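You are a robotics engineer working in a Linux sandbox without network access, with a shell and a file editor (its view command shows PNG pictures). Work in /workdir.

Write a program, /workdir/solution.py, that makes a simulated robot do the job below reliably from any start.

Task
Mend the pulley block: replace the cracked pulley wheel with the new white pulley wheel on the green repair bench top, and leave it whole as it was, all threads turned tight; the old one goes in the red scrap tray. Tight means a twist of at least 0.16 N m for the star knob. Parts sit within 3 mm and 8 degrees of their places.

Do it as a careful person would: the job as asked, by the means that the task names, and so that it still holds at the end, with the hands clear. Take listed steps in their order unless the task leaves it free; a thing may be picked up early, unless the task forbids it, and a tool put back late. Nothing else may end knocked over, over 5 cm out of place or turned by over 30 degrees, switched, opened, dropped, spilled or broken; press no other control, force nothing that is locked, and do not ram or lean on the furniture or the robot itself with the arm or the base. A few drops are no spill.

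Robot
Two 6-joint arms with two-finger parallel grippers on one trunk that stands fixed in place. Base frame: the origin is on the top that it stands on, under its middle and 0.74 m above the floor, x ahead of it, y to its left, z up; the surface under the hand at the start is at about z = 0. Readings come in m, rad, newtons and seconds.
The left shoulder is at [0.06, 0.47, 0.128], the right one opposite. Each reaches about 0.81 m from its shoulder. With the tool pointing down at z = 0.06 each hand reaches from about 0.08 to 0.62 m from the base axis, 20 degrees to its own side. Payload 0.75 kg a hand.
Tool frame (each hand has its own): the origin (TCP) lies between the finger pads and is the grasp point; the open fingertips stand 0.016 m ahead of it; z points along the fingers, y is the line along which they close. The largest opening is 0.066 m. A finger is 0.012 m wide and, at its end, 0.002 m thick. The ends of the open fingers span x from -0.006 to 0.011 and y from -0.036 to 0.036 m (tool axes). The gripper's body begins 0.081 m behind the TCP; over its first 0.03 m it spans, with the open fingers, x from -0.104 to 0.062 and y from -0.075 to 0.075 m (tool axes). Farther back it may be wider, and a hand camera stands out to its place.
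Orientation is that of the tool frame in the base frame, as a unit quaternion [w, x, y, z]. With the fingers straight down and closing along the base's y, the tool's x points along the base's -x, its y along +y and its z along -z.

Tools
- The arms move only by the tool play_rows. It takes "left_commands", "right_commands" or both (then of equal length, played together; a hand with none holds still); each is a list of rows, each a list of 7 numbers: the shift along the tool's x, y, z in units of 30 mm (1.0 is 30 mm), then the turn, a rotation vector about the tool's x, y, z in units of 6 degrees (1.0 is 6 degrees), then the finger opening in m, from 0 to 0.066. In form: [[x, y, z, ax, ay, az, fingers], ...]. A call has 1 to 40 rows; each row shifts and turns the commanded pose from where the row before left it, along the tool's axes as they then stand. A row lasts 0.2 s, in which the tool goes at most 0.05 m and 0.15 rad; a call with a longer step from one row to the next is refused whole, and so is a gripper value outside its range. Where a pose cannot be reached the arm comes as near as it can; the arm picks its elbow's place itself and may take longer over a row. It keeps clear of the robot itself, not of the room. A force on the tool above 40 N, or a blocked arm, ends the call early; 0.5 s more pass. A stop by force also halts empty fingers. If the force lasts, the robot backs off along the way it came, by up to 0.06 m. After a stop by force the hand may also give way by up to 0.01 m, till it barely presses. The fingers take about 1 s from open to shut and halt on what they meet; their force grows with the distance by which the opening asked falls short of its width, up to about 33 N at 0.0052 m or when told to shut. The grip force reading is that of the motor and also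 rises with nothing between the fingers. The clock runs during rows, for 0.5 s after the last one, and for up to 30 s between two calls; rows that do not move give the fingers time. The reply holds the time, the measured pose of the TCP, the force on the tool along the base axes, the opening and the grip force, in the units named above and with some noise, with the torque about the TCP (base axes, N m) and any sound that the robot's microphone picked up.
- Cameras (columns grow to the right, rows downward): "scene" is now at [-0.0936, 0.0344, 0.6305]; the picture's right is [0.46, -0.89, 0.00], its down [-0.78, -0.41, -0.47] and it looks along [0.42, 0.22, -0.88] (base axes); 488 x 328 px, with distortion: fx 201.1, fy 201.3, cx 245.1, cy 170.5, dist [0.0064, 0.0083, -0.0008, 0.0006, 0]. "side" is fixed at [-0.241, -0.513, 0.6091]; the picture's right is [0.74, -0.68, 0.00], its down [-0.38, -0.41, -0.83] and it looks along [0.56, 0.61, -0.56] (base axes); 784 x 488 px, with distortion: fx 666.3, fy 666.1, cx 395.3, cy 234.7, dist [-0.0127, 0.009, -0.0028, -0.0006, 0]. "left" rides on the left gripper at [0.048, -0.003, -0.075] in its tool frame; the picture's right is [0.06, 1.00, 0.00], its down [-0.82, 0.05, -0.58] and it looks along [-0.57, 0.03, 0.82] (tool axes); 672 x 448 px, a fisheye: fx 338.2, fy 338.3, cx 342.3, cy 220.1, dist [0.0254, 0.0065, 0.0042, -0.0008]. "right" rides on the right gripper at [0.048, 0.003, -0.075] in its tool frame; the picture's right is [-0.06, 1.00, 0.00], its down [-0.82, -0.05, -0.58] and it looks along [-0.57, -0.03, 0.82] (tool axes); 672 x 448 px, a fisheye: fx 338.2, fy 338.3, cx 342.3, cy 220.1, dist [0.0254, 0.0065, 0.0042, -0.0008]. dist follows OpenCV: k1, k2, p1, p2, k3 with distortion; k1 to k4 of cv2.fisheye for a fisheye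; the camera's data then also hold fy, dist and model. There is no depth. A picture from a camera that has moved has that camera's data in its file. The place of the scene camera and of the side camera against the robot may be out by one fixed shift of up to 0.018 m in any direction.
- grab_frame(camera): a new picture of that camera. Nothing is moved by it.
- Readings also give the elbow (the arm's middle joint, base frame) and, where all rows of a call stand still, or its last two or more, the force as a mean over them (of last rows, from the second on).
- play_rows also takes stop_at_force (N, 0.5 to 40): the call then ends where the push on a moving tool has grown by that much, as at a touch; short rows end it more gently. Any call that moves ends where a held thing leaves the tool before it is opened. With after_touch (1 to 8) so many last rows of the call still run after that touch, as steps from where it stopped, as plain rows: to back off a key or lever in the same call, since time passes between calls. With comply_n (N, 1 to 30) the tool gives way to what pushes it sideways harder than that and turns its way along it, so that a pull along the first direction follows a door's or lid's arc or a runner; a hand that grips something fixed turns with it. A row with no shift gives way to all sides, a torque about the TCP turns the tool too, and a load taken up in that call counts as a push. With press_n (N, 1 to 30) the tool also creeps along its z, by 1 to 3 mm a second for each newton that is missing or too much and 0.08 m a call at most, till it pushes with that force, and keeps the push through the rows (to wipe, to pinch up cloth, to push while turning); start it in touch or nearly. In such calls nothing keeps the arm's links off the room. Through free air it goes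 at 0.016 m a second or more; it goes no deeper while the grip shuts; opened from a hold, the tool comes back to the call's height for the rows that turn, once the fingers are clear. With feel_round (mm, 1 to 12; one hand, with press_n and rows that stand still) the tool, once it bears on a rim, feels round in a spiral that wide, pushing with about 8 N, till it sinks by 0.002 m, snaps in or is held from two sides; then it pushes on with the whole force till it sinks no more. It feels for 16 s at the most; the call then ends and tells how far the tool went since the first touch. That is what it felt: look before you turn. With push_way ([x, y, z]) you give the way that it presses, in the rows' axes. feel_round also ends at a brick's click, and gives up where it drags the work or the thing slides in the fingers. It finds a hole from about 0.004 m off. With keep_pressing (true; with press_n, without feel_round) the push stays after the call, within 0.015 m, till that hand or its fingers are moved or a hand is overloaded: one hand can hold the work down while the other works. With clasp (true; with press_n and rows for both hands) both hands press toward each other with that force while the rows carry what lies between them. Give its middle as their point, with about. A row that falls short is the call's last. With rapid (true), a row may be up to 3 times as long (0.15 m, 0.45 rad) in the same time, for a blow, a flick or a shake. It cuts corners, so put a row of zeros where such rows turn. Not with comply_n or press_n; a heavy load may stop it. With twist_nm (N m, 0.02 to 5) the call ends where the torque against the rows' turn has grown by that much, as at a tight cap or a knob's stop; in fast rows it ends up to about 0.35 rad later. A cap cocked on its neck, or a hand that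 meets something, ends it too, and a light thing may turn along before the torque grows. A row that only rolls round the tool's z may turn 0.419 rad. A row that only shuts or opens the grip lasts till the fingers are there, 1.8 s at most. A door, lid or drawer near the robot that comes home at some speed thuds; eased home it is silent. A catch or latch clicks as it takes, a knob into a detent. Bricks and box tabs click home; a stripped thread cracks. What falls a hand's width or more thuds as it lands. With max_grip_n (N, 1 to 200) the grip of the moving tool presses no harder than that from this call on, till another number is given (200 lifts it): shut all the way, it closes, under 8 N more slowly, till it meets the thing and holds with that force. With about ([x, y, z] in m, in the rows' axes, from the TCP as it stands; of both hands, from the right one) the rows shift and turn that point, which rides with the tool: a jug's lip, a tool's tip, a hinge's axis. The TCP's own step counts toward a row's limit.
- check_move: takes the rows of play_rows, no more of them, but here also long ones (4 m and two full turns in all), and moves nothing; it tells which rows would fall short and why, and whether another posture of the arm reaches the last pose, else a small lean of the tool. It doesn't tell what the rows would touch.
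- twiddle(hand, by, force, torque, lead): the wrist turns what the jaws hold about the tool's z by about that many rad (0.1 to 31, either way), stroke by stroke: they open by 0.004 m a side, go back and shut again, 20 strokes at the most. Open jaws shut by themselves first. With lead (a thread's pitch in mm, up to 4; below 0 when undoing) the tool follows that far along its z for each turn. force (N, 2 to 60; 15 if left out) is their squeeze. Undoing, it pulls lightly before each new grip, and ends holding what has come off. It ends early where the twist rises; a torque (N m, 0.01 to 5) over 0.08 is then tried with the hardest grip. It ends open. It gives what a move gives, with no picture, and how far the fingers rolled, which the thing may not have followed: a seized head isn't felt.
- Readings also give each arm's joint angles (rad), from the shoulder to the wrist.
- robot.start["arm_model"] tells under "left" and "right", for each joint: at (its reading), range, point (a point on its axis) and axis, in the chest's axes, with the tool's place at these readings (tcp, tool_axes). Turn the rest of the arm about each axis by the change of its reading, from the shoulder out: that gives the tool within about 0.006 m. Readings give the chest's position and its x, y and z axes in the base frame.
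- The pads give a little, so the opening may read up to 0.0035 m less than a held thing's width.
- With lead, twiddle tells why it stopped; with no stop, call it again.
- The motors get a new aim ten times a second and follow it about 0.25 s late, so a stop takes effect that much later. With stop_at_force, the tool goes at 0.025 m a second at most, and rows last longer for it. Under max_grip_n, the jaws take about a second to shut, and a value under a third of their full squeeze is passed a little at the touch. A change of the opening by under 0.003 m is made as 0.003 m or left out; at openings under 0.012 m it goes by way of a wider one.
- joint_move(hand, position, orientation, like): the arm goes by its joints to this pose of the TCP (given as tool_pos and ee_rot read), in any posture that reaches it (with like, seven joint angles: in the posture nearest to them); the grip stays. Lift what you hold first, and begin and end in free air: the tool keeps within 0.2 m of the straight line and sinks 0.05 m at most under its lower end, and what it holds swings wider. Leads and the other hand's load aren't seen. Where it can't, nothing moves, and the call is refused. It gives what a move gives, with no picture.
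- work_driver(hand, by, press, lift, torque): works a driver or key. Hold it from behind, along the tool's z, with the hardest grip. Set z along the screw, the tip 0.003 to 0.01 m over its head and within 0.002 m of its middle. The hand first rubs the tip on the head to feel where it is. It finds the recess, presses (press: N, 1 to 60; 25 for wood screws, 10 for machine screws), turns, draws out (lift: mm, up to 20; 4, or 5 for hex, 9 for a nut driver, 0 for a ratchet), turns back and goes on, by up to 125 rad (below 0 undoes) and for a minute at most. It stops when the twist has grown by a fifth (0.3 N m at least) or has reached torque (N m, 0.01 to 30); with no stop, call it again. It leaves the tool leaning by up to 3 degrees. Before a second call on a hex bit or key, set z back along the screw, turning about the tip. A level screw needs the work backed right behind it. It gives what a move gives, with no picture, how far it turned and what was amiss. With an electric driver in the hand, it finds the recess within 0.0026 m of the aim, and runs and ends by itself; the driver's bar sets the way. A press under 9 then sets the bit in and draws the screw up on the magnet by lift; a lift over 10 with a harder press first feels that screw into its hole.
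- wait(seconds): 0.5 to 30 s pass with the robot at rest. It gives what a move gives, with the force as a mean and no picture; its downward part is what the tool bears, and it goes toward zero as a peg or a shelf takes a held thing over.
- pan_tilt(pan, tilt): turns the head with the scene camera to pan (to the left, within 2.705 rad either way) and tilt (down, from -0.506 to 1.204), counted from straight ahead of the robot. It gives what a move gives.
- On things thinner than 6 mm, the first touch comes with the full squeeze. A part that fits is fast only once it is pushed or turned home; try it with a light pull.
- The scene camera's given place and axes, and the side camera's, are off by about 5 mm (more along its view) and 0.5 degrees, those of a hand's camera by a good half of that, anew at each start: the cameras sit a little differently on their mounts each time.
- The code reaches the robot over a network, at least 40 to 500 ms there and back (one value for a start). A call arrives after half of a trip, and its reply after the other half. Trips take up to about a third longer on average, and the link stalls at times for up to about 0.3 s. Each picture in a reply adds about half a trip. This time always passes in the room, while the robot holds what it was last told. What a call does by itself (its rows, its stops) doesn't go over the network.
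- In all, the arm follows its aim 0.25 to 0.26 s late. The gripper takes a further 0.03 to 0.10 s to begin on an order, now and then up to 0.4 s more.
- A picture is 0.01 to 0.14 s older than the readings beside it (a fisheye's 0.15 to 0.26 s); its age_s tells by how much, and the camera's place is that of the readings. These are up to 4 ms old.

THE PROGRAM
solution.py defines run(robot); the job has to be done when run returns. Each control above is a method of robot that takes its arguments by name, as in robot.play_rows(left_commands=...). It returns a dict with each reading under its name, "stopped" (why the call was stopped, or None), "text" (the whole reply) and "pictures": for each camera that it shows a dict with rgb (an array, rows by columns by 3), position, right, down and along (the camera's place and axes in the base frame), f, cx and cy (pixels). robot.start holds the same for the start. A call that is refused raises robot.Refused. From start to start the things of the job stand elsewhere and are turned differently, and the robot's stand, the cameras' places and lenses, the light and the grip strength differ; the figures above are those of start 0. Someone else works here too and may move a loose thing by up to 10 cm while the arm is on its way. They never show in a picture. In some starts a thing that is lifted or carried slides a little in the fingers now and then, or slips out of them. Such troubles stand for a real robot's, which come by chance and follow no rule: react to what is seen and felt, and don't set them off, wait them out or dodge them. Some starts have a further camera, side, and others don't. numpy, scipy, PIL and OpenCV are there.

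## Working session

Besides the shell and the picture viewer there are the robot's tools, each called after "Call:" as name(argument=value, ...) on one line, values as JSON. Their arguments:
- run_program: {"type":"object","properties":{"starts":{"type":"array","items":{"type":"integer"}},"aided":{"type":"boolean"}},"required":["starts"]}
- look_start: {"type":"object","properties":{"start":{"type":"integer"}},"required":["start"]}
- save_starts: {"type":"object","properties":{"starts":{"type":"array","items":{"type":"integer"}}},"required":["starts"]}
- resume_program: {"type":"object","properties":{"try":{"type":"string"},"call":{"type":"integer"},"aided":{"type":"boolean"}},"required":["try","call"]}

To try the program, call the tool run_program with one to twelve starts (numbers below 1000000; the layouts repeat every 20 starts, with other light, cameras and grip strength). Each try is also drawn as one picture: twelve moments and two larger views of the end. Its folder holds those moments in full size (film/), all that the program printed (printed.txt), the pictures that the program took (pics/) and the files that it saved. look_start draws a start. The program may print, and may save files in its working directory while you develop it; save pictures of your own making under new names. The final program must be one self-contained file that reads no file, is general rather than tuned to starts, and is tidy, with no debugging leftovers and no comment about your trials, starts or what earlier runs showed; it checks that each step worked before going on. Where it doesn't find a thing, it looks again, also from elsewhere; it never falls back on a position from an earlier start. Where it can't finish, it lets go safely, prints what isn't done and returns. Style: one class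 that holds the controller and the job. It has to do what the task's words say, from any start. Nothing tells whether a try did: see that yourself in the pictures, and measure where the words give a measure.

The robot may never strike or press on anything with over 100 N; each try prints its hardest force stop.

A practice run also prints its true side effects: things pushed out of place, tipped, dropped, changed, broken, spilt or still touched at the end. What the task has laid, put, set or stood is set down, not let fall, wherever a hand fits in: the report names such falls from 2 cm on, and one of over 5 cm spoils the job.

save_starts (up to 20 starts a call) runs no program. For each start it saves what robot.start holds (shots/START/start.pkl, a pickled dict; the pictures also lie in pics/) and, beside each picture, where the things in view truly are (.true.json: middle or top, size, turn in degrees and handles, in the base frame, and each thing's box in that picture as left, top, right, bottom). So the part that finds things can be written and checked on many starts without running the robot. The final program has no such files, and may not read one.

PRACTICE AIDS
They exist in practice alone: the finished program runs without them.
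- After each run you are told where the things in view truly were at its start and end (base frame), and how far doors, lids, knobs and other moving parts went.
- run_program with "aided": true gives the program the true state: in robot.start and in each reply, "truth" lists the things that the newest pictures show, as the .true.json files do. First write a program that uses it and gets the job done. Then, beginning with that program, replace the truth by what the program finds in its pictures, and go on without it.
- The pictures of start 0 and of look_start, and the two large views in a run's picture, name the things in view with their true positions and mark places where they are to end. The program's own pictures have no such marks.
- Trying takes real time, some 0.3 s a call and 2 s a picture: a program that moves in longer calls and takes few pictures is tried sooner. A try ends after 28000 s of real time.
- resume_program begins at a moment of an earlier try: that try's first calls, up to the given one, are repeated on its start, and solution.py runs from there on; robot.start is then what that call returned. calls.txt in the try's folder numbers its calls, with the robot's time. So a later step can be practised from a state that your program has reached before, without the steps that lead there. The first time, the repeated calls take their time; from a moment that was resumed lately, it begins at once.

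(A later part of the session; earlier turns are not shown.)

```bash
cd /workdir && sed -n 1,420p job.py
```

```text
"""Mends the pulley block: takes it apart, swaps the cracked wheel and builds it up again.

Lengths are in metres and angles in radians. The world frame is the block's own: its origin lies on the bench
under the block's middle, y runs along the block and z points up. Poses are 4x4 matrices.
"""
from contextlib import suppress
from types import SimpleNamespace

import cv2
import numpy as np
from numpy.linalg import inv, norm, solve
from scipy.ndimage import distance_transform_edt, gaussian_filter1d, maximum_filter1d
from scipy.spatial import KDTree
from scipy.spatial.transform import Rotation

JOINTS = [0, 1, 3, 4, 5, 6]
# How far a joint's command lies from its reading while the joint falls, and while it rises.
LEADS = np.array([[-3, -26, -15, -2, -3, -4], [3, -3, -2, 2, 3, 4]]) * 1e-3
OPEN = 0.066
TIP = 0.016
PAD_X = 0.004
AXLE_Y = 0.0431
AXLE_TOP = 0.082
TRAY_FLOOR = 0.004
LOBE = np.pi / 3
STROKE = 5 * LOBE
# The knobs' thread: advance for each radian, and the turn from catching to seating.
LEAD = 0.0015 / (2 * np.pi)
THREAD = 6.05 * 2 * np.pi
TIGHT = 0.3
# How far the hand can lean just above the bench.
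LEAN = 0.61
MAP_CELL, MAP_HALF = 0.006, 0.55
NUDGES = 0.0015 * np.array([(0, 0), (0, 1), (0, -1), (1, 0), (-1, 0)])
# Each material's colour, and how far it strays in yellowness, greenness and log brightness.
COLOURS = dict(
    bench=((95, 126, 110), (0.09, 0.075, 0.35)), lime=((145, 160, 24), (0.35, 0.2, 0.3)),
    cradle=((62, 62, 70), (0.12, 0.08, 0.15)), black=((52, 52, 56), (0.12, 0.08, 0.15)),
    white=((220, 220, 218), (0.1, 0.08, 0.09)), brown=((128, 108, 66), (0.14, 0.11, 0.2)),
    brass=((135, 107, 32), (0.25, 0.15, 0.3)), steel=((170, 170, 175), (0.12, 0.07, 0.2)),
    red=((185, 50, 50), (0.25, 0.35, 0.3)))
MATERIALS = list(COLOURS)
# The colours that a material may be taken for in light and shade.
GUISES = {**{material: {material} for material in MATERIALS}, 'black': {'black', 'cradle'},
          'cradle': {'black', 'cradle'}, 'white': {'white', 'steel'}, 'steel': {'black', 'cradle', 'steel', 'white'}}


def pose(shift=(0, 0, 0), turn=(0, 0, 0)):
    T = np.eye(4)
    T[:3, :3] = cv2.Rodrigues(np.array(turn, float))[0]
    T[:3, 3] = shift
    return T


def twist(T):
    return np.r_[T[:3, 3], Rotation.from_matrix(T[:3, :3]).as_rotvec()]


def apply(T, points):
    return points @ T[:3, :3].T + T[:3, 3]


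def downward(place, yaw):
    """Pose of a tool that points straight down."""
    return pose(place, (0, 0, yaw)) @ np.diag([-1.0, 1, -1, 1])


def raised(T, height):
    return pose((0, 0, height)) @ T


def heading(T):
    """Yaw of a part, or of a tool that points down."""
    return np.arctan2(-T[0, 1], T[1, 1])


def wrapped(angle):
    return (angle + np.pi) % (2 * np.pi) - np.pi


def gap(A, B):
    """Shift and turn, along the world's axes, that take pose B to pose A."""
    return np.r_[A[:3, 3] - B[:3, 3], Rotation.from_matrix(A[:3, :3] @ B[:3, :3].T).as_rotvec()]


def jacobian(f, x, step=1e-6):
    r = f(x)
    return r, np.array([(f(x + e) - r) / step for e in np.eye(len(x)) * step]).T


def camera_pose(pic):
    T = pose(pic['position'])
    T[:3, :3] = Rotation.from_matrix(np.array([pic['right'], pic['down'], pic['along']]).T).as_matrix()
    return T


def project(pic, P):
    """Pixels of points given in the camera's frame."""
    d = pic['dist']
    if pic['model'] == 'fisheye':
        r = np.hypot(P[..., 0], P[..., 1]) + 1e-12
        t = np.arctan2(r, P[..., 2])
        t2 = t * t
        s = t * (1 + t2 * (d[0] + t2 * (d[1] + t2 * (d[2] + t2 * d[3])))) / r
        x, y = P[..., 0] * s, P[..., 1] * s
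    else:
        a, b = P[..., 0] / P[..., 2], P[..., 1] / P[..., 2]
        r2 = a * a + b * b
        s = 1 + r2 * (d[0] + r2 * (d[1] + r2 * d[4]))
        x = a * s + 2 * d[2] * a * b + d[3] * (r2 + 2 * a * a)
        y = b * s + d[2] * (r2 + 2 * b * b) + 2 * d[3] * a * b
    return np.stack([pic['f'] * x + pic['cx'], pic['fy'] * y + pic['cy']], -1)


def rays(pic, pixels):
    """Unit rays, in the camera's frame, through these pixels."""
    K = np.array([[pic['f'], 0, pic['cx']], [0, pic['fy'], pic['cy']], [0, 0, 1]])
    undo = cv2.fisheye.undistortPoints if pic['model'] == 'fisheye' else cv2.undistortPoints
    xy = undo(np.asarray(pixels, float).reshape(-1, 1, 2), K, np.array(pic['dist'], float)).reshape(-1, 2)
    D = np.c_[xy, np.ones(len(xy))]
    return D / norm(D, axis=1)[:, None]


def sample(image, pixels):
    grid = pixels.reshape(len(pixels), -1, 2).astype(np.float32)
    values = cv2.remap(image, grid, None, cv2.INTER_LINEAR, borderMode=cv2.BORDER_REPLICATE)
    return values.reshape(*pixels.shape[:-1], -1)


def tint(rgb):
    """Colour as yellowness, greenness and log brightness."""
    rgb = np.asarray(rgb, np.float32)
    level = rgb.mean(-1) + 20
    return np.stack([(rgb[..., 1] - rgb[..., 2]) / level, (rgb[..., 1] - rgb[..., 0]) / level,
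                     0.35 * np.log(level)], -1)


TINTS = tint([colour for colour, _ in COLOURS.values()])


def looks_like(pic, material):
    """The pixels that have this material's colour."""
    return (((pic['tint'] - TINTS[MATERIALS.index(material)]) / COLOURS[material][1]) ** 2).sum(-1) < 4.5


def taken_for(tints, materials):
    """Which of these tints lie nearer to one of these materials' than to any other's."""
    nearest = norm((tints[..., None, :] - TINTS) / [0.2, 0.1, 0.2], axis=-1).argmin(-1)
    return np.isin(MATERIALS, list(materials))[nearest]


def balanced(pic):
    """The picture with its colour cast and exposure evened out on the bench's green."""
    rgb = pic['rgb'].astype(np.float32)
    green = (abs(tint(cv2.blur(rgb, (3, 3)))[..., :2] - [0.12, 0.27]) < [0.2, 0.14]).all(-1)
    if green.mean() > 0.03:
        rgb *= COLOURS['bench'][0] / np.median(rgb[green], 0)
    smooth = cv2.GaussianBlur(np.sqrt(rgb), (0, 0), 1.3)
    slopes = np.dstack([cv2.Sobel(smooth, -1, 1, 0, scale=1 / 8), cv2.Sobel(smooth, -1, 0, 1, scale=1 / 8)])
    return dict(pic, rgb=rgb, tint=tint(cv2.GaussianBlur(rgb, (0, 0), 0.7)), slopes=slopes)


def viewed(pic, camera, hidden, solids):
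    """A picture with its camera's pose, the pixels that the robot hides, and the solids that stand in the way."""
    return SimpleNamespace(pic=pic, camera=camera, hidden=hidden, solids=solids)


def solid(kind, a, b, z0, z1, material, at=(0, 0, 0), edges=True, hole=0.0, bulge=0.0):
    """A box of half sides a and b, a cylinder of radius a, or a star whose six lobes stand out from radius a
    by b; from height z0 to z1. A flat one stands for an edge, which may be rounded with the radius bulge."""
    return SimpleNamespace(kind=kind, a=a, b=b, z0=z0, z1=z1, material=MATERIALS.index(material), T=pose(at),
                           edges=edges, hole=hole, bulge=bulge)


def placed(T, solids):
    return [SimpleNamespace(**{**vars(s), 'T': T @ s.T}) for s in solids]


def rings(material, *circles, at=(0, 0, 0)):
    """Round edges, each given by its radius and height."""
    return [solid('cyl', radius, 0, z, z, material, at) for radius, z in circles]


def grown(s, margin):
    return SimpleNamespace(**{**vars(s), 'a': s.a + margin, 'b': s.b + margin * (s.kind == 'box')})


def wheel_shape(material):
    return rings(material, (0.0295, 0.0013), (0.0294, 0.0165), (0.0111, 0.0177), (0.0086, 0.0177)) + [
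        solid('cyl', 0.029, 0, 0.0013, 0.0023, material, edges=False),
        solid('cyl', 0.023, 0, 0.002, 0.016, material, edges=False),
        solid('cyl', 0.0111, 0, 0.016, 0.0175, 'steel', edges=False, hole=0.005),
        solid('cyl', 0.0292, 0, 0.0155, 0.0164, material, edges=False, hole=0.0125)]


def collar_shape(material, radius):
    return rings(material, (radius, 0.0003), (radius - 0.0004, 0.008), (0.0061, 0.008)) + [
        solid('cyl', radius - 0.0004, 0, 0, 0.0079, material, edges=False, hole=0.0061)]


SHAPES = dict(
    knob=[*rings('black', (0.0105, 0)), solid('cyl', 0.0105, 0, 0, 0.014, 'black'),
          solid('star', 0.0195, 0.0013, 0.0202, 0.0202, 'black', bulge=0.0105),
          solid('star', 0.0169, 0.0013, 0.0272, 0.0272, 'black'),
          solid('star', 0.0165, 0.0013, 0.014, 0.027, 'black', edges=False),
          solid('star', 0.0188, 0.0013, 0.0182, 0.0212, 'black', edges=False)],
    cover=[solid('cyl', 0.0061, 0, 0.008, 0.008, 'lime', (x, 0, 0)) for x in (-AXLE_Y, AXLE_Y)]
    + [solid('box', 0.09, 0.016, 0.0002, 0.008, 'lime')],
    washer=collar_shape('steel', 0.013), spacer=collar_shape('brass', 0.01),
    wheel=wheel_shape('white'), cracked=wheel_shape('brown'),
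    tray=[solid('box', 0.0625, 0.0625, 0.032, 0.032, 'red'),
          solid('box', 0.06, 0.06, 0, TRAY_FLOOR, 'red', edges=False)]
    + [solid('box', a, b, 0, 0.0318, 'red', (x, y, 0), False) for k in (-0.061, 0.061)
       for a, b, x, y in ((0.0015, 0.0625, k, 0), (0.0625, 0.0015, 0, k))],
    plate=[solid('box', 0.0179, 0.0899, 0.018, 0.0196, 'lime')])
CRADLE = [solid('box', 0.0302, 0.1022, 0, 0.0116, 'cradle'), solid('box', 0.0265, 0.0985, 0.0116, 0.018, 'cradle')]
for _end in (-1, 1):
    CRADLE += [solid('box', 0.0112, 0.0093, 0, 0.0047, 'cradle', (0, 0.115 * _end, 0)),
               solid('cyl', 0.0045, 0, 0.0047, 0.006, 'white', (0, 0.115 * _end, 0), False)]
    SHAPES['plate'] += [solid('cyl', 0.004, 0, 0.02, 0.054, 'steel', (0, 0.081 * _end, 0), False),
                        solid('cyl', 0.01, 0, 0.02, 0.028, 'brass', (0, AXLE_Y * _end, 0), False),
                        solid('cyl', 0.0049, 0, 0.028, 0.081, 'steel', (0, AXLE_Y * _end, 0)),
                        *rings('steel', (0.0041, AXLE_TOP), (0.005, 0.0811), at=(0, AXLE_Y * _end, 0))]
FACES = {kind: solids[-1] for kind, solids in SHAPES.items()}
FACES['knob'] = solid('star', 0.019, 0.0013, 0, 0.026, 'black')
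FACES['tray'] = solid('box', 0.0625, 0.0625, 0, 0.026, 'red')
# Plain bodies for the parts' silhouettes from any side; the last solid of each is the widest.
BODIES = {kind: [SimpleNamespace(**{**vars(face), 'z0': 0, 'hole': 0})] for kind, face in FACES.items()}
BODIES['knob'] = [solid('cyl', radius, 0, z0, z1, 'black')
                  for radius, z0, z1 in ((0.0105, 0, 0.014), (0.0175, 0.014, 0.027), (0.0197, 0.0165, 0.024))]
# The tilts, in degrees, at which a part comes to rest on a level face.
RESTS = {**dict.fromkeys(FACES, (0, 90)), 'knob': (0, 61, 90, 180), 'tray': (0,)}
FINGERTIPS = [solid('box', 0.0052, OPEN / 2, TIP, TIP, 'black', (PAD_X, 0, 0))]
YAW_SEARCH = dict(knob=(LOBE / 2, 0.075), cover=(0.06, 0.012), tray=(0.06, 0.02))


def grip_on(opening, width, height=0.018, offset=PAD_X, symmetry=np.pi / 12):
    """How a part is taken: across its own y, the TCP this high over its foot and this far off its axis."""
    return SimpleNamespace(opening=opening, width=width, symmetry=symmetry,
                           tool=downward((0, 0, height), 0) @ pose((-offset, 0, 0)))


GRIPS = dict(knob=grip_on(0.05, 0.0347, 0.024, 0, np.pi / 3), washer=grip_on(0.042, 0.0252, 0.0185),
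             cover=grip_on(0.048, 0.0312, symmetry=np.pi), spacer=grip_on(0.036, 0.0192),
             wheel=grip_on(OPEN, 0.0562), cracked=grip_on(OPEN, 0.0562))


def cast(solids, origin, D):
    """Distance to, and index of, the first solid on each ray; index -1 is the bench."""
    with np.errstate(all='ignore'):
        best = np.where(D[:, 2] < 0, -origin[2] / D[:, 2], 9.0)
        who = np.full(len(D), -1)
        for i, s in enumerate(solids):
            o, d = (origin - s.T[:3, 3]) @ s.T[:3, :3], D @ s.T[:3, :3]
            slabs = [(2, s.z0, s.z1)] + ([(0, -s.a, s.a), (1, -s.b, s.b)] if s.kind == 'box' else [])
            near, far = -np.inf, np.inf
            for k, low, high in slabs:
                t0, t1 = (low - o[k]) / d[:, k], (high - o[k]) / d[:, k]
                near, far = np.maximum(near, np.minimum(t0, t1)), np.minimum(far, np.maximum(t0, t1))
            if s.kind == 'star':
                levels = (np.linspace(s.z0, s.z1, 4)[:, None] - o[2]) / d[:, 2]
                near = np.where(covers(s, o + levels[..., None] * d), levels, np.inf).min(0)
                far = near + 1e-4
            elif s.kind == 'cyl':
                A, B = d[:, 0] ** 2 + d[:, 1] ** 2, d[:, :2] @ o[:2]
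                root = np.sqrt(B * B - A * (o[:2] @ o[:2] - s.a ** 2))
                near, far = np.maximum(near, (-B - root) / A), np.minimum(far, (-B + root) / A)
            hit = (near < far) & (near > 0) & (near < best)
            best = np.where(hit, near, best)
            who[hit] = i
    return best, who


def shadow(pic, camera, solids):
    """The pixels that these solids cover."""
    rows, columns = pic['rgb'].shape[:2]
    grid = np.mgrid[1.5:rows:4, 1.5:columns:4][::-1]
    who = cast(solids, camera[:3, 3], rays(pic, grid.reshape(2, -1).T) @ camera[:3, :3].T)[1]
    return np.kron(who.reshape(grid.shape[1:]) >= 0, np.ones((4, 4), bool))[:rows, :columns]


def outline(s, eye, step=0.0015):
    """Points on a solid's edges as seen from the eye, and the edges' directions there: a box's twelve edges
    but the short ones, the rim of a flat round solid, or the two sides of a tall one."""
    o = (eye - s.T[:3, 3]) @ s.T[:3, :3]
    if s.kind != 'box' and s.z0 == s.z1:
        angle = np.linspace(0, 2 * np.pi, max(30, int(6.28 * s.a / step)), endpoint=False)
        slope = np.arctan((s.a - o[0] * np.cos(angle) - o[1] * np.sin(angle)) / (o[2] - s.z1)).clip(-0.7, 0.7)
        radius, z = s.a + s.bulge * (np.cos(slope) - 1), s.z1 + s.bulge * np.sin(slope)
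        rim, ahead = (np.c_[(radius + s.b * np.cos(6 * t))[:, None] * np.c_[np.cos(t), np.sin(t)], z]
                      for t in (angle, angle + 1e-4))
        return apply(s.T, rim), (ahead - rim) / norm(ahead - rim, axis=1)[:, None] @ s.T[:3, :3].T
    if s.kind == 'box':
        corners = np.array([(-1, -1), (1, -1), (1, 1), (-1, 1)]) * [s.a, s.b]
        lines = [((*corners[k - 1], z), (*corners[k], z)) for k in range(4) for z in {s.z0, s.z1}]
    else:
        sides = np.arctan2(o[1], o[0]) + np.array([-1, 1]) * np.arccos(min(s.a / np.hypot(*o[:2]), 1))
        corners, lines = s.a * np.c_[np.cos(sides), np.sin(sides)], []
    lines += [((*c, s.z0), (*c, s.z1)) for c in corners if s.z1 - s.z0 > 0.005]
    points, tangents = [], []
    for start, end in np.array(lines):
        length = norm(end - start)
        along = np.linspace(0.002, length - 0.002, max(2, int(length / (1.3 * step))))[:, None]
        points.append(start + along * (end - start) / length)
        tangents.append(np.tile((end - start) / length, (len(along), 1)))
    return apply(s.T, np.vstack(points)), np.vstack(tangents) @ s.T[:3, :3].T


def normals(pic, camera, points, tangents):
    """Pixels of edge points, and the edges' normals in the picture."""
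    into = inv(camera)
    pixels = project(pic, apply(into, points))
    along = project(pic, apply(into, points + 1e-4 * tangents)) - pixels
    return pixels, along[:, ::-1] * [1, -1] / (norm(along, axis=1)[:, None] + 1e-12)


def profiles(pic, pixels, normal, offsets):
    """The picture's colours across edge points."""
    across = pixels[:, None, None] + offsets[None, :, None, None] * normal[:, None, None]
    along = np.array([-1.5, 0, 1.5])[None, None, :, None] * (normal[:, ::-1] * [1, -1])[:, None, None]
    return sample(pic['rgb'].astype(np.float32), across + along).mean(2)


def refine_edge(colours, offsets, index):
    """Offset of the steepest colour step near each index, and whether there is one."""
    row = np.arange(len(index))
    step = colours[row, index + 5] - colours[row, index - 5]
    slope = gaussian_filter1d(np.einsum('nsk,nk->ns', colours, step), 1.5, axis=1, order=1)
    peak = np.where(abs(np.arange(len(offsets)) - index[:, None]) <= 4, slope, -1e9).argmax(1)
    a, b, c = slope[row, peak - 1], slope[row, peak], slope[row, peak + 1]
    return offsets[peak] + 0.25 * (a - c) / np.minimum(a - 2 * b + c, -1e-6), (b >= a) & (b >= c)


def match_edges(pic, camera, solids, wanted, reach, hidden):
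    """Finds in the picture the visible edges of the solids with the wanted indices."""
    eye = camera[:3, 3]
    found = [(*outline(solids[i], eye), i) for i in wanted if solids[i].edges]
    points, tangents = np.vstack([f[0] for f in found]), np.vstack([f[1] for f in found])
    owner = np.concatenate([np.full(len(f[0]), f[2]) for f in found])
    pixels, normal = normals(pic, camera, points, tangents)
    keep = inside(pixels, hidden)
    if keep.sum() < 8:
        return None
    points, owner, pixels, normal = points[keep], owner[keep], pixels[keep], normal[keep]
    beside = pixels + np.array([-2.5, -0.3, 0.3, 2.5])[:, None, None] * normal
    depth, who = (v.reshape(4, -1) for v in cast(solids, eye, rays(pic, beside) @ camera[:3, :3].T))
    material = np.array([s.material for s in solids] + [0])[who]
    distance = norm(points - eye, axis=1)
    keep = ((who[1:3] == owner) & (abs(depth[1:3] - distance) < 0.003)).any(0) & (depth[1:3].min(0) > distance - 0.003)
    keep &= (material[0] == material[1]) & (material[1] != material[2]) & (material[2] == material[3])
    if keep.sum() < 8:
        return None
    points, pixels, normal = points[keep], pixels[keep], normal[keep]
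    before, after = TINTS[material[1, keep]][:, None], TINTS[material[2, keep]][:, None]
    offsets = np.arange(-reach - 4, reach + 4.01, 0.5)
    colours = profiles(pic, pixels, normal, offsets)
    tints, step = tint(colours), after - before
    rise = 7 * gaussian_filter1d((tints * step).sum(2) / (step * step).sum(2), 2.0, axis=1, order=1)
    odd = sum(norm((np.roll(tints, k, 1) - t) * [1, 1, 0.5], axis=2) for k, t in ((6, before), (-6, after)))
    score = np.minimum(rise, 0.8) * np.exp(-0.5 * (offsets / (reach + 1)) ** 2 - (odd / 0.9) ** 2) + 1e-3 * rise
    score[:, :8] = score[:, -8:] = -1
    offset, good = refine_edge(colours, offsets, score.argmax(1))
    good &= score.max(1) > 0.12
    return SimpleNamespace(points=points[good], normal=normal[good], tried=len(points),
                           pixels=(pixels + offset[:, None] * normal)[good])


def misfit(pic, camera, points, edges):
    return ((project(pic, apply(inv(camera), points)) - edges.pixels) * edges.normal).sum(1)


def robust_step(residuals, x, prior, scale):
    """Gauss-Newton steps on edge residuals; gives the parameters, their information and the residuals."""
    for _ in range(4):
        r, J = jacobian(residuals, x)
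        weight = 1.3 / (1 + (r / scale) ** 2)
        information = J.T @ (J * weight[:, None])
        x = x - solve(information + prior, J.T @ (weight * r) + prior @ x)
    return x, information, residuals(x)


def inside(pixels, hidden):
    """Which pixels lie in the picture and are not hidden."""
    size = np.array(hidden.shape[::-1])
    column, row = np.moveaxis(pixels.clip(0, size - 1).astype(int), -1, 0)
    return ((pixels > 4) & (pixels < size - 5)).all(-1) & ~hidden[row, column]


def rims(own, others, eye):
    """The points on the edges of these solids that the eye can see, and the edges' directions there."""
    points, tangents = map(np.vstack, zip(*(outline(s, eye) for s in own if s.edges)))
    distance = norm(points - eye, axis=1)
    seen = cast(own + others, eye, (points - eye) / distance[:, None])[0] > distance - 0.0008
    return points[seen], tangents[seen]


def edge_scores(view, solids, T, poses):
    """How much of their outline the solids show in the picture at each of these poses near T."""
    points, tangents = rims(solids, placed(inv(T), view.solids), apply(inv(T), view.camera[:3, 3]))
    if len(points) < 10:
        return np.zeros(len(poses))
    step = 1 + len(points) // 120
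    into = inv(view.camera) @ poses
    pixels, ahead = (project(view.pic, np.einsum('gjk,nk->gnj', into[:, :3, :3], p[::step]) + into[:, None, :3, 3])
                     for p in (points, points + 1e-4 * tangents))
    along = (ahead - pixels) / (norm(ahead - pixels, axis=-1, keepdims=True) + 1e-12)
    slopes = np.stack([sample(view.pic['slopes'][..., k:k + 3], pixels) for k in (0, 3)], -1)
    across, lengthwise = (norm(np.einsum('gnck,gnk->gnc', slopes, way), axis=-1)
                          for way in (along[..., ::-1] * [1, -1], along))
    strength = np.tanh(((across - 1.5 * lengthwise) / 0.6).clip(0))
    return np.where(inside(pixels, view.hidden), strength, 0.2).mean(1)


def match_rims(view, own, reach):
    """Finds, for each visible edge point of these solids, the strongest colour step near it."""
    points, tangents = rims(own, view.solids, view.camera[:3, 3])
    pixels, normal = normals(view.pic, view.camera, points, tangents)
    keep = inside(pixels, view.hidden)
    if keep.sum() < 10:
        return None
```

```bash
cd /workdir && sed -n 420,860p job.py
```

```text
        return None
    points, pixels, normal = points[keep], pixels[keep], normal[keep]
    offsets = np.arange(-reach - 4, reach + 4.01, 0.5)
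    colours = profiles(view.pic, pixels, normal, offsets)
    slope = 2 * norm(gaussian_filter1d(np.sqrt(colours), 1.5, axis=1, order=1), axis=2)
    score = (slope * np.exp(-0.5 * (offsets / reach) ** 2))[:, 8:-8]
    offset, good = refine_edge(colours, offsets, score.argmax(1) + 8)
    good &= score.max(1) > 0.3
    return SimpleNamespace(points=points[good], normal=normal[good], tried=len(points),
                           pixels=(pixels + offset[:, None] * normal)[good])


def coloured(view, material, radius, centre):
    """Which of the visible points on a level circle have this material's colour."""
    points = rims(rings(material, (radius, 0), at=centre), view.solids, view.camera[:3, 3])[0]
    pixels = project(view.pic, apply(inv(view.camera), points))
    column, row = pixels[inside(pixels, view.hidden)].astype(int).T
    return taken_for(view.pic['tint'][row, column], [material])


def poses_about(T, spans, steps):
    """T, and a lattice of poses shifted and turned along its own axes."""
    lattice = np.stack(np.meshgrid(*(np.arange(-round(span / step), round(span / step) + 1) * step
                                     for span, step in zip(spans, steps))), -1).reshape(-1, 6)
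    moves = np.tile(np.eye(4), (len(lattice) + 1, 1, 1))
    moves[1:, :3, 3], moves[1:, :3, :3] = lattice[:, :3], Rotation.from_rotvec(lattice[:, 3:]).as_matrix()
    return T @ moves


def fit_rims(view, solids, T, spread):
    """The pose near T at which the solids' edges lie on the picture's, and the share of them that do."""
    x, prior = np.zeros(6), np.diag(np.maximum(spread, 1e-6) ** -2.0)
    for reach in (2.5, 2, 1.5):
        now = T @ pose(x[:3], x[3:])
        edges = match_rims(view, placed(now, solids), reach)
        if edges is None or len(edges.points) < 12:
            return T, 0.0
        points = apply(inv(now), edges.points)
        x, _, r = robust_step(lambda v: misfit(view.pic, view.camera, apply(T @ pose(v[:3], v[3:]), points), edges),
                              x, prior, 0.3 * reach)
    return T @ pose(x[:3], x[3:]), (abs(r) < 0.9).sum() / max(30, edges.tried)


def best_pose(view, solids, T, spans, steps, spread):
    """Tries a lattice of poses about T, and fits the best of them to the picture."""
    poses = poses_about(T, spans, steps)
    chunks = np.array_split(poses, 1 + len(poses) // 2000)
    scores = np.concatenate([edge_scores(view, solids, T, chunk) for chunk in chunks])
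    return fit_rims(view, solids, poses[scores.argmax()], np.array(spread))


def from_above(pic, camera, image, points):
    """The image's values at these points of the world; 0 outside the picture."""
    seen = apply(inv(camera), points)
    pixels = np.where(seen[..., 2:] > 0.3 * norm(seen, axis=-1, keepdims=True), project(pic, seen), -9)
    return cv2.remap(image.astype(np.float32), pixels.astype(np.float32), None, cv2.INTER_LINEAR)


def square_grid(centre, half, cell):
    n = int(half / cell)
    x, y = np.mgrid[-n:n + 1, -n:n + 1] * cell
    return np.stack([x, y, 0 * x], -1) + centre


def covers(s, points, margin=0.0):
    """Which of these points, in its part's frame, lie over the solid."""
    x, y = points[..., 0], points[..., 1]
    if s.kind == 'box':
        return (abs(x) < s.a + margin) & (abs(y) < s.b + margin)
    lobes = s.b * np.cos(6 * np.arctan2(y, x)) if s.kind == 'star' else 0
    return (np.hypot(x, y) < s.a + lobes + margin) & (np.hypot(x, y) >= s.hole - margin)


def sightings(pic, camera, hidden, face, centre, half, floor=0.0, count=3):
    """Scores (2 at best) and poses of the likeliest places for a level face of this shape and colour."""
    cell = 0.0025 if face.a > 0.05 else 0.0012
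    own, bench = looks_like(pic, MATERIALS[face.material]), looks_like(pic, 'bench')
    grid = square_grid((*centre[:2], floor + face.z1), half + face.a + 0.02, cell)
    within = from_above(pic, camera, (2.0 * own - 1) * ~hidden, grid)
    around = from_above(pic, camera, (0.3 + 0.7 * bench - 1.3 * own) * ~hidden, grid)
    band = 0.004 + 0.25 * face.a
    patch = square_grid((0, 0, 0), np.hypot(face.a, face.b) + band, cell)
    yaws = np.radians(np.arange(0, 180 if face.a > face.b else 90, 5)) if face.kind == 'box' else [0.0]
    scores = []
    for yaw in yaws:
        turned = patch @ pose(turn=(0, 0, yaw))[:3, :3]
        body, rim = covers(face, turned), covers(face, turned, band) & ~covers(face, turned, 0.001)
        scores.append(sum(cv2.filter2D(image, -1, (kernel / kernel.sum()).astype(np.float32), borderType=0)
                          for image, kernel in ((within, body), (around, rim))))
    best, turn, found = np.max(scores, 0), np.argmax(scores, 0), []
    for _ in range(count):
        peak = np.unravel_index(best.argmax(), best.shape)
        found.append((float(best[peak]), pose((*grid[peak][:2], floor), (0, 0, yaws[turn[peak]]))))
        best[norm(grid - grid[peak], axis=-1) < face.a] = -2
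    return found


def middle(kind):
    """A part's middle in its own frame."""
    return np.array([0, 0, (BODIES[kind][-1].z0 + BODIES[kind][-1].z1) / 2])


def lowest(solids):
    return min(s.T[2, 3] + min(s.z0 * s.T[2, 2], s.z1 * s.T[2, 2])
               - (abs(s.T[2, :2]) @ (s.a, s.b) if s.kind == 'box' else s.a * norm(s.T[2, :2])) for s in solids)


def stood_up(T, kind):
    """The upright pose that has the same middle from above, and the same lowest point, as this one."""
    return pose((*apply(T, middle(kind))[:2], lowest(placed(T, BODIES[kind]))), (0, 0, np.arctan2(T[1, 0], T[0, 0])))


def on_map(chart, points):
    """What a map of the bench says under these points."""
    cell = (np.rint(points[..., :2] / MAP_CELL).astype(int) + len(chart) // 2).clip(0, len(chart) - 1)
    return chart[cell[..., 0], cell[..., 1]]


def support(solids, place):
    """The height of the uppermost face at a place."""
    return 0.2 - cast(solids, np.array([*place[:2], 0.2]), np.array([[0, 0, -1.0]]))[0][0]


def likely_places(views, kind, centre, half, bare):
    """The places near the centre where all views leave room for a blob of a part's colour and size, best first."""
    size, layers = FACES[kind].a, []
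    cell, heights = 0.001 + size / 15, np.arange(0.004, 0.1, 0.006)
    grid = square_grid((*centre[:2], 0), half + size, cell)
    ceiling = np.where(covers(CRADLE[0], grid, size), 0.1, 0.035) * on_map(bare, grid)
    for z in heights:
        clues = np.array([from_above(view.pic, view.camera, view.clues, grid + (0, 0, z)) for view in views])
        hull = clues.clip(0).mean(0) * (clues.min(0) > -0.5)
        near, wide = (cv2.GaussianBlur(hull, (0, 0), k * size / cell, borderType=0) for k in (0.7, 1.5))
        layers.append((near - wide) * (1 - z) * (z < ceiling))
    best, height, places = np.max(layers, 0), heights[np.argmax(layers, 0)], []
    while len(places) < 3 and best.max() > 0.04:
        peak = np.unravel_index(best.argmax(), best.shape)
        places.append(grid[peak] + (0, 0, height[peak]))
        best[norm(grid - grid[peak], axis=-1) < size + 0.02] = 0
    return places


def climb(score, x, steps, levels=3):
    """The best parameters that ever smaller steps along their axes lead to."""
    best = score(x)
    for scale in 0.5 ** np.arange(levels):
        for _ in range(10):
            start = best
            for move in np.vstack([np.diag(steps)[steps > 0], -np.diag(steps)[steps > 0]]) * scale:
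                tried = score(x + move)
                if tried > best:
                    x, best = x + move, tried
            if best == start:
                break
    return x


def lying_pose(views, kind, place):
    """The pose, upright or not, in which a part's silhouettes fit the views best there, and how well they do."""
    windows = []
    for view in views:
        eye, clues = view.camera[:3, 3], view.clues[1::3, 1::3].ravel()
        near = (norm(np.cross(view.rays, place - eye), axis=1) < 0.012 + 1.5 * FACES[kind].a) & (clues != 0)
        windows.append((eye, view.rays[near], view.depth[near], clues[near] > 0))

    def posed(x):
        turned = pose(place + x[:3], (0, 0, x[3])) @ pose(turn=(0, x[4], 0)) @ pose(turn=(x[5], 0, 0))
        return turned @ pose(-middle(kind))

    def overlap(x):
        body, both, either = placed(posed(x), BODIES[kind]), 0, 60
        for eye, ways, depth, own in windows:
            distance, who = cast(body, eye, ways)
            shown = (who >= 0) & (distance < depth + 0.003)
            both, either = both + (shown & own).sum(), either + (shown | own).sum()
        return both / either

    def merit(x):
        hover = lowest(placed(posed(x), BODIES[kind])) - support(views[0].solids, place + x[:3])
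        return overlap(x) - 10 * np.clip(abs(hover + 0.001) - 0.003, 0, 0.01)

    steps, fits = np.array([0.003, 0.003, 0.004, *[min(0.2, 0.005 / FACES[kind].a)] * 2, 0.2]), []
    for tilt in np.radians(RESTS[kind]):
        yaws = np.arange(0, 2 * np.pi, 0.27) if FACES[kind].kind == 'box' or tilt % np.pi else [0]
        x = max((climb(overlap, np.array([0, 0, 0, yaw, 0, tilt]), steps * [1, 1, 0, 0, 0, 0], 1) for yaw in yaws),
                key=overlap)
        x = climb(overlap, x, steps * [1, 1, 1, 1, 0, 0])
        propped = climb(overlap, x, steps)
        fits += [(merit(x), x), (overlap(propped) - 0.12, propped)]
    x = max(fits, key=lambda fit: fit[0])[1]
    if kind != 'knob' and posed(x)[2, 2] < 0:
        x[5] += np.pi
    return raised(posed(x), max(-lowest(placed(posed(x), BODIES[kind])), 0)), overlap(x)


def tops(solids):
    """Points on the upper faces of solids."""
    points = []
    for s in (s for s in solids if s.z1 > s.z0):
        halves = (s.a, s.b) if s.kind == 'box' else (s.a + s.b,) * 2
        x, y = np.meshgrid(*(np.linspace(-half, half, 3 + int(half / 0.003)) for half in halves))
        top = np.stack([x, y, 0 * x + s.z1], -1).reshape(-1, 3)
        points.append(apply(s.T, top[covers(s, top, 0.001)]))
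    return np.vstack(points)


def outside(along, across):
    """Distance from a rectangle, given how far a point lies beyond its sides; below zero within it."""
    return np.hypot(along.clip(0), across.clip(0)) + np.maximum(along, across).clip(None, 0)


def hand_clearance(T, opening, points):
    """Least sideways distance of the hand from those points that reach higher than its fingertips."""
    x, y, z = apply(inv(T), points).T
    up = TIP + 0.006 - z
    fingers = opening / 2 + np.interp(up, [0.005, 0.03, 0.055], [0.002, 0.015, 0.042])
    boxes = ((0, -0.001 - 0.36 * up.clip(0, 0.1), 0.01 + 0.18 * up.clip(0, 0.1), fingers),
             (0.076, 0.02, 0.075, 0.025), (0.094, -0.104, 0.062, 0.075))
    return min(outside(np.maximum(back - x, x - front), abs(y) - side)[up > foot].min(initial=1)
               for foot, back, front, side in boxes)


def part_clearance(T, kind, points):
    """Least sideways distance of a part from those points that reach higher than its foot."""
    x, y, z = apply(inv(T), points).T
    face = FACES[kind]
    if face.kind == 'box':
        return outside(abs(x) - face.a, abs(y) - face.b)[z > -0.006].min(initial=1)
    return np.hypot(x, y)[z > -0.006].min(initial=1) - face.a - face.b


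def slack(part):
    """How far a held part can slide down before it leaves the fingers."""
    return max(FACES[part.kind].z1 + TIP - part.in_hand[2, 3], 0.004)


def finger_edges(width):
    """Points on the fingers' outline near the tips, and its directions, in the tool's frame."""
    points, tangents = [], []
    for s in (-1, 1):
        near, far = np.array([0.00948, s * width / 2, TIP]), np.array([-0.00086, s * width / 2, TIP])
        for start, way, sign, steps in ((near, (0.1728, 0.5245 * s, -1), s, np.linspace(0.003, 0.025, 12)),
                                        (near, far - near, -s, np.linspace(0.2, 0.8, 8)),
                                        (far, (-0.361, 0.0998 * s, -1), -s, np.linspace(0.003, 0.03, 12))):
            points.append(start + steps[:, None] * way)
            tangents.append(np.tile(sign * np.array(way) / norm(way), (len(steps), 1)))
    return np.vstack(points), np.vstack(tangents)


class PulleyMender:
    # Calibration of an arm: joint offsets, camera mount, and the base's shift and turn against the block.
    SPREAD = np.array([0.03] * 6 + [0.003, 0.003, 0.005] + [0.004] * 3 + [0.03, 0.03, 0.004, 0.003, 0.003, 0.08])

    def __init__(self, robot):
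        self.robot = robot
        self.arms = {name: self.make_arm(name) for name in ('left', 'right')}
        self.parts = {}
        self.clutter = np.zeros((0, 3))
        self.brownness = {-1: 0.0, 1: 0.0}
        self.plate_seen_by = None
        self.note(robot.start)
        for arm in self.arms.values():
            self.guess_command(arm)

    # ---- arms ----

    def make_arm(self, name):
        start = self.robot.start
        model, chest = start['arm_model'][name], np.array(start['chest position'])
        home = pose(model['tcp'] + chest)
        home[:3, :3] = Rotation.from_matrix(np.array(model['tool_axes']).T).as_matrix()
        axes = np.array(model['axis'])[JOINTS]
        tool = self.read_pose(start, name)
        return SimpleNamespace(
            name=name, side=1 if name == 'left' else -1, roll_sign=np.sign(axes[5] @ home[:3, 2]),
            at=np.array(model['at'])[JOINTS], home=home,
            limits=np.array(model['range'])[JOINTS], axes=axes / norm(axes, axis=1)[:, None],
            pivots=np.array(model['point'])[JOINTS] + chest, opening=OPEN, held=None, hold=0.0,
            mount=inv(tool) @ camera_pose(start['pictures'][name]), base=np.eye(4), calibration=np.zeros(18),
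            views=[], finger_views=[], lags=[[] for _ in JOINTS])

    @staticmethod
    def read_pose(reply, name):
        T = pose(reply[name + '_tool_pos'])
        T[:3, :3] = Rotation.from_quat(np.roll(reply[name + '_ee_rot'], -1)).as_matrix()
        return T

    def note(self, reply):
        """Takes in a reply's readings; the finely read tool position sharpens the coarsely read joints."""
        self.reply = reply
        for arm in self.arms.values():
            q = np.array(reply[arm.name + '_joint angles'])[JOINTS]
            T, J = self.forward(arm, q)
            weighted = J.T * np.array([1e8] * 3 + [2e6] * 3)
            arm.q = q + solve(weighted @ J + 1e7 * np.eye(6), weighted @ gap(self.read_pose(reply, arm.name), T))
            arm.width = reply[arm.name + '_width']
        return reply

    @staticmethod
    def forward(arm, q):
        """Tool pose and Jacobian in the base frame, as the motors read them."""
        T, axes, pivots = np.eye(4), [], []
        for axis, pivot, angle in zip(arm.axes, arm.pivots, q - arm.at):
            axes.append(T[:3, :3] @ axis)
            pivots.append(apply(T, pivot))
            turn = pose(turn=axis * angle)
            turn[:3, 3] = pivot - turn[:3, :3] @ pivot
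            T = T @ turn
        T = T @ arm.home
        return T, np.vstack([np.cross(axes, T[:3, 3] - pivots).T, np.transpose(axes)])

    def inverse(self, arm, T, q):
        """Joint readings for a tool pose in the base frame, or None if it is out of reach."""
        for _ in range(30):
            now, J = self.forward(arm, q)
            error = gap(T, now)
            if norm(error) < 1e-6:
                return q
            step = solve(J.T @ J + 1e-7 * np.eye(6), J.T @ error)
            q = np.clip(q + step * min(1, 0.4 / abs(step).max()), *arm.limits.T)
        return None

    @staticmethod
    def base(arm, calibration=None):
        c = arm.calibration if calibration is None else calibration
        return pose(c[12:15], c[15:18]) @ arm.base

    def tool(self, arm, q=None, calibration=None):
        """True pose of the tool in the world."""
        c = arm.calibration if calibration is None else calibration
        return self.base(arm, c) @ self.forward(arm, (arm.q if q is None else q) + c[:6])[0]

    @staticmethod
    def mount(arm, calibration=None):
        c = arm.calibration if calibration is None else calibration
        return arm.mount @ pose(c[6:9], c[9:12])

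    def joints_for(self, arm, T, near):
        offsets = arm.calibration[:6]
        q = self.inverse(arm, inv(self.base(arm)) @ T, near + offsets)
        return None if q is None else q - offsets

    def play(self, arm, commands, still=2, **options):
        """Takes the commanded pose through these base-frame poses, one row each; tells whether it got there."""
        commands = [arm.command, *commands]
        commands += commands[-1:] * still
        for first in range(0, len(commands) - 1, 40):
            path = commands[first:first + 41]
            steps = [twist(inv(A) @ B) for A, B in zip(path, path[1:])]
            rows = [[*(step[:3] / 0.03), *(np.degrees(step[3:]) / 6), arm.opening] for step in steps]
            stopped = self.note(self.robot.play_rows(**{arm.name + '_commands': rows}, **options))['stopped']
            arm.command = path[-1]
            if stopped:
                self.guess_command(arm)
            if arm.held and arm.width < arm.hold - 0.005:
                raise RuntimeError(f'the {self.lose(arm).label} slipped out of the fingers')
            if stopped and 'twist_nm' in options:
                return False
            if stopped:
                raise RuntimeError(f'the {arm.name} arm was {stopped}')
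        return True

    def force(self, arm):
        """How hard the tool is pushed up."""
        return self.reply[arm.name + '_force'][2]

    @staticmethod
    def leads(arm, T):
        """How far each joint's command has to lead it, falling and rising, as earlier moves near this pose show."""
        leads = LEADS.copy()
        for j, lags in enumerate(arm.lags):
            x = np.array([(*T[:2, 3], -1, 0), (*T[:2, 3], 1, 0), *lags[-80:]])
            alike = 1 + np.exp(-(norm(x[:, None, :2] - x[:, :2], axis=2) / 0.25) ** 2)
            alike *= 1 + 0.5 * np.outer(x[:, 2], x[:, 2])
            leads[:, j] += alike[:2, 2:] @ solve(alike[2:, 2:] + 0.5 * np.eye(len(x) - 2), x[2:, 3])
        return leads

    def guess_command(self, arm):
        """The commanded pose is not told at the start or after a stop; the next few moves correct this guess."""
        arm.command, arm.doubt = self.forward(arm, arm.q + self.leads(arm, self.tool(arm)).mean(0))[0], 3

    def reach(self, arm, T, near):
        q = self.joints_for(arm, T, near)
        if q is None:
            raise RuntimeError(f'a place is out of reach of the {arm.name} arm')
        return q

    def poised(self, arm, T):
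        """The command that holds the tool at a pose, with each joint in the middle of its friction."""
        return self.forward(arm, self.reach(arm, T, arm.q) + self.leads(arm, T).mean(0))[0]

    def move(self, arm, *goals, step=0.025, learn=True, still=2, **options):
        """Moves the true tool pose along straight lines, each joint's command leading it by its friction."""
        start, leads, commands = self.tool(arm), self.leads(arm, goals[-1]), []
        q, anchor, aim, run = arm.q, arm.q, arm.q + leads.mean(0), np.zeros(6)
        for goal in goals:
            change = gap(goal, start)
            count = int(np.ceil(max(norm(change[:3]) / step, norm(change[3:]) / 0.11, 1e-6)))
            for share in np.arange(1, count + 1) / count:
                T = pose(turn=share * change[3:]) @ start
                T[:3, 3] = start[:3, 3] + share * change[:3]
                q = self.reach(arm, T, q)
                moving = abs(q - anchor) > np.array([0.4, 1.0, 1.0, 1.5, 1.0, 1.5]) * 1e-3
                run = np.where(moving, run * (run * (q - anchor) > 0) + q - anchor, run)
                anchor = np.where(moving, q, anchor)
                aim = np.where(moving, q + np.where(run > 0, leads[1], leads[0]), aim)
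                commands.append(self.forward(arm, aim)[0])
            start = goal
        self.play(arm, commands, still, **options)
        lag = aim - arm.q
        if abs(lag - lag.clip(*leads)).max() > 0.04:
            arm.doubt = 3
        if learn and self.force(arm) < 7 and arm.doubt:
            due = np.where(abs(run) > 0.015, np.where(run > 0, leads[1], leads[0]), lag.clip(*leads))
            arm.command, arm.doubt = self.forward(arm, aim + (due - lag) * arm.doubt / 3)[0], arm.doubt - 1
        elif learn and self.force(arm) < 7:
            for j in np.flatnonzero(abs(run) > 0.0025):
                arm.lags[j].append((*start[:2, 3], np.sign(run[j]), lag[j] - LEADS[int(run[j] > 0), j]))
        return gap(start, self.tool(arm))

    def settle(self, arm, goal, sideways, height):
        """Repeats a move until the tool stands at the goal, to within about these distances."""
        for slack in np.linspace(1, 1.7, 9):
            error = gap(goal, self.tool(arm)) / slack
            if norm(error[:2]) < sideways and abs(error[2]) < height and norm(error[3:]) < 0.006 + 6 * sideways:
                break
            self.move(arm, goal, still=1)

    def grip(self, arm, opening, **options):
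        arm.opening = opening
        self.play(arm, [self.poised(arm, self.tool(arm))], still=1, **options)
        return arm.width

    # ---- seeing ----

    def snap(self, arm):
        return balanced(self.robot.grab_frame(camera=arm.name)['pictures'][arm.name])

    def look(self, arm, part):
        """A new picture from a hand, with its camera's pose, what the fingers hide, and the solids around a part."""
        pic, camera = self.snap(arm), self.camera(arm)
```

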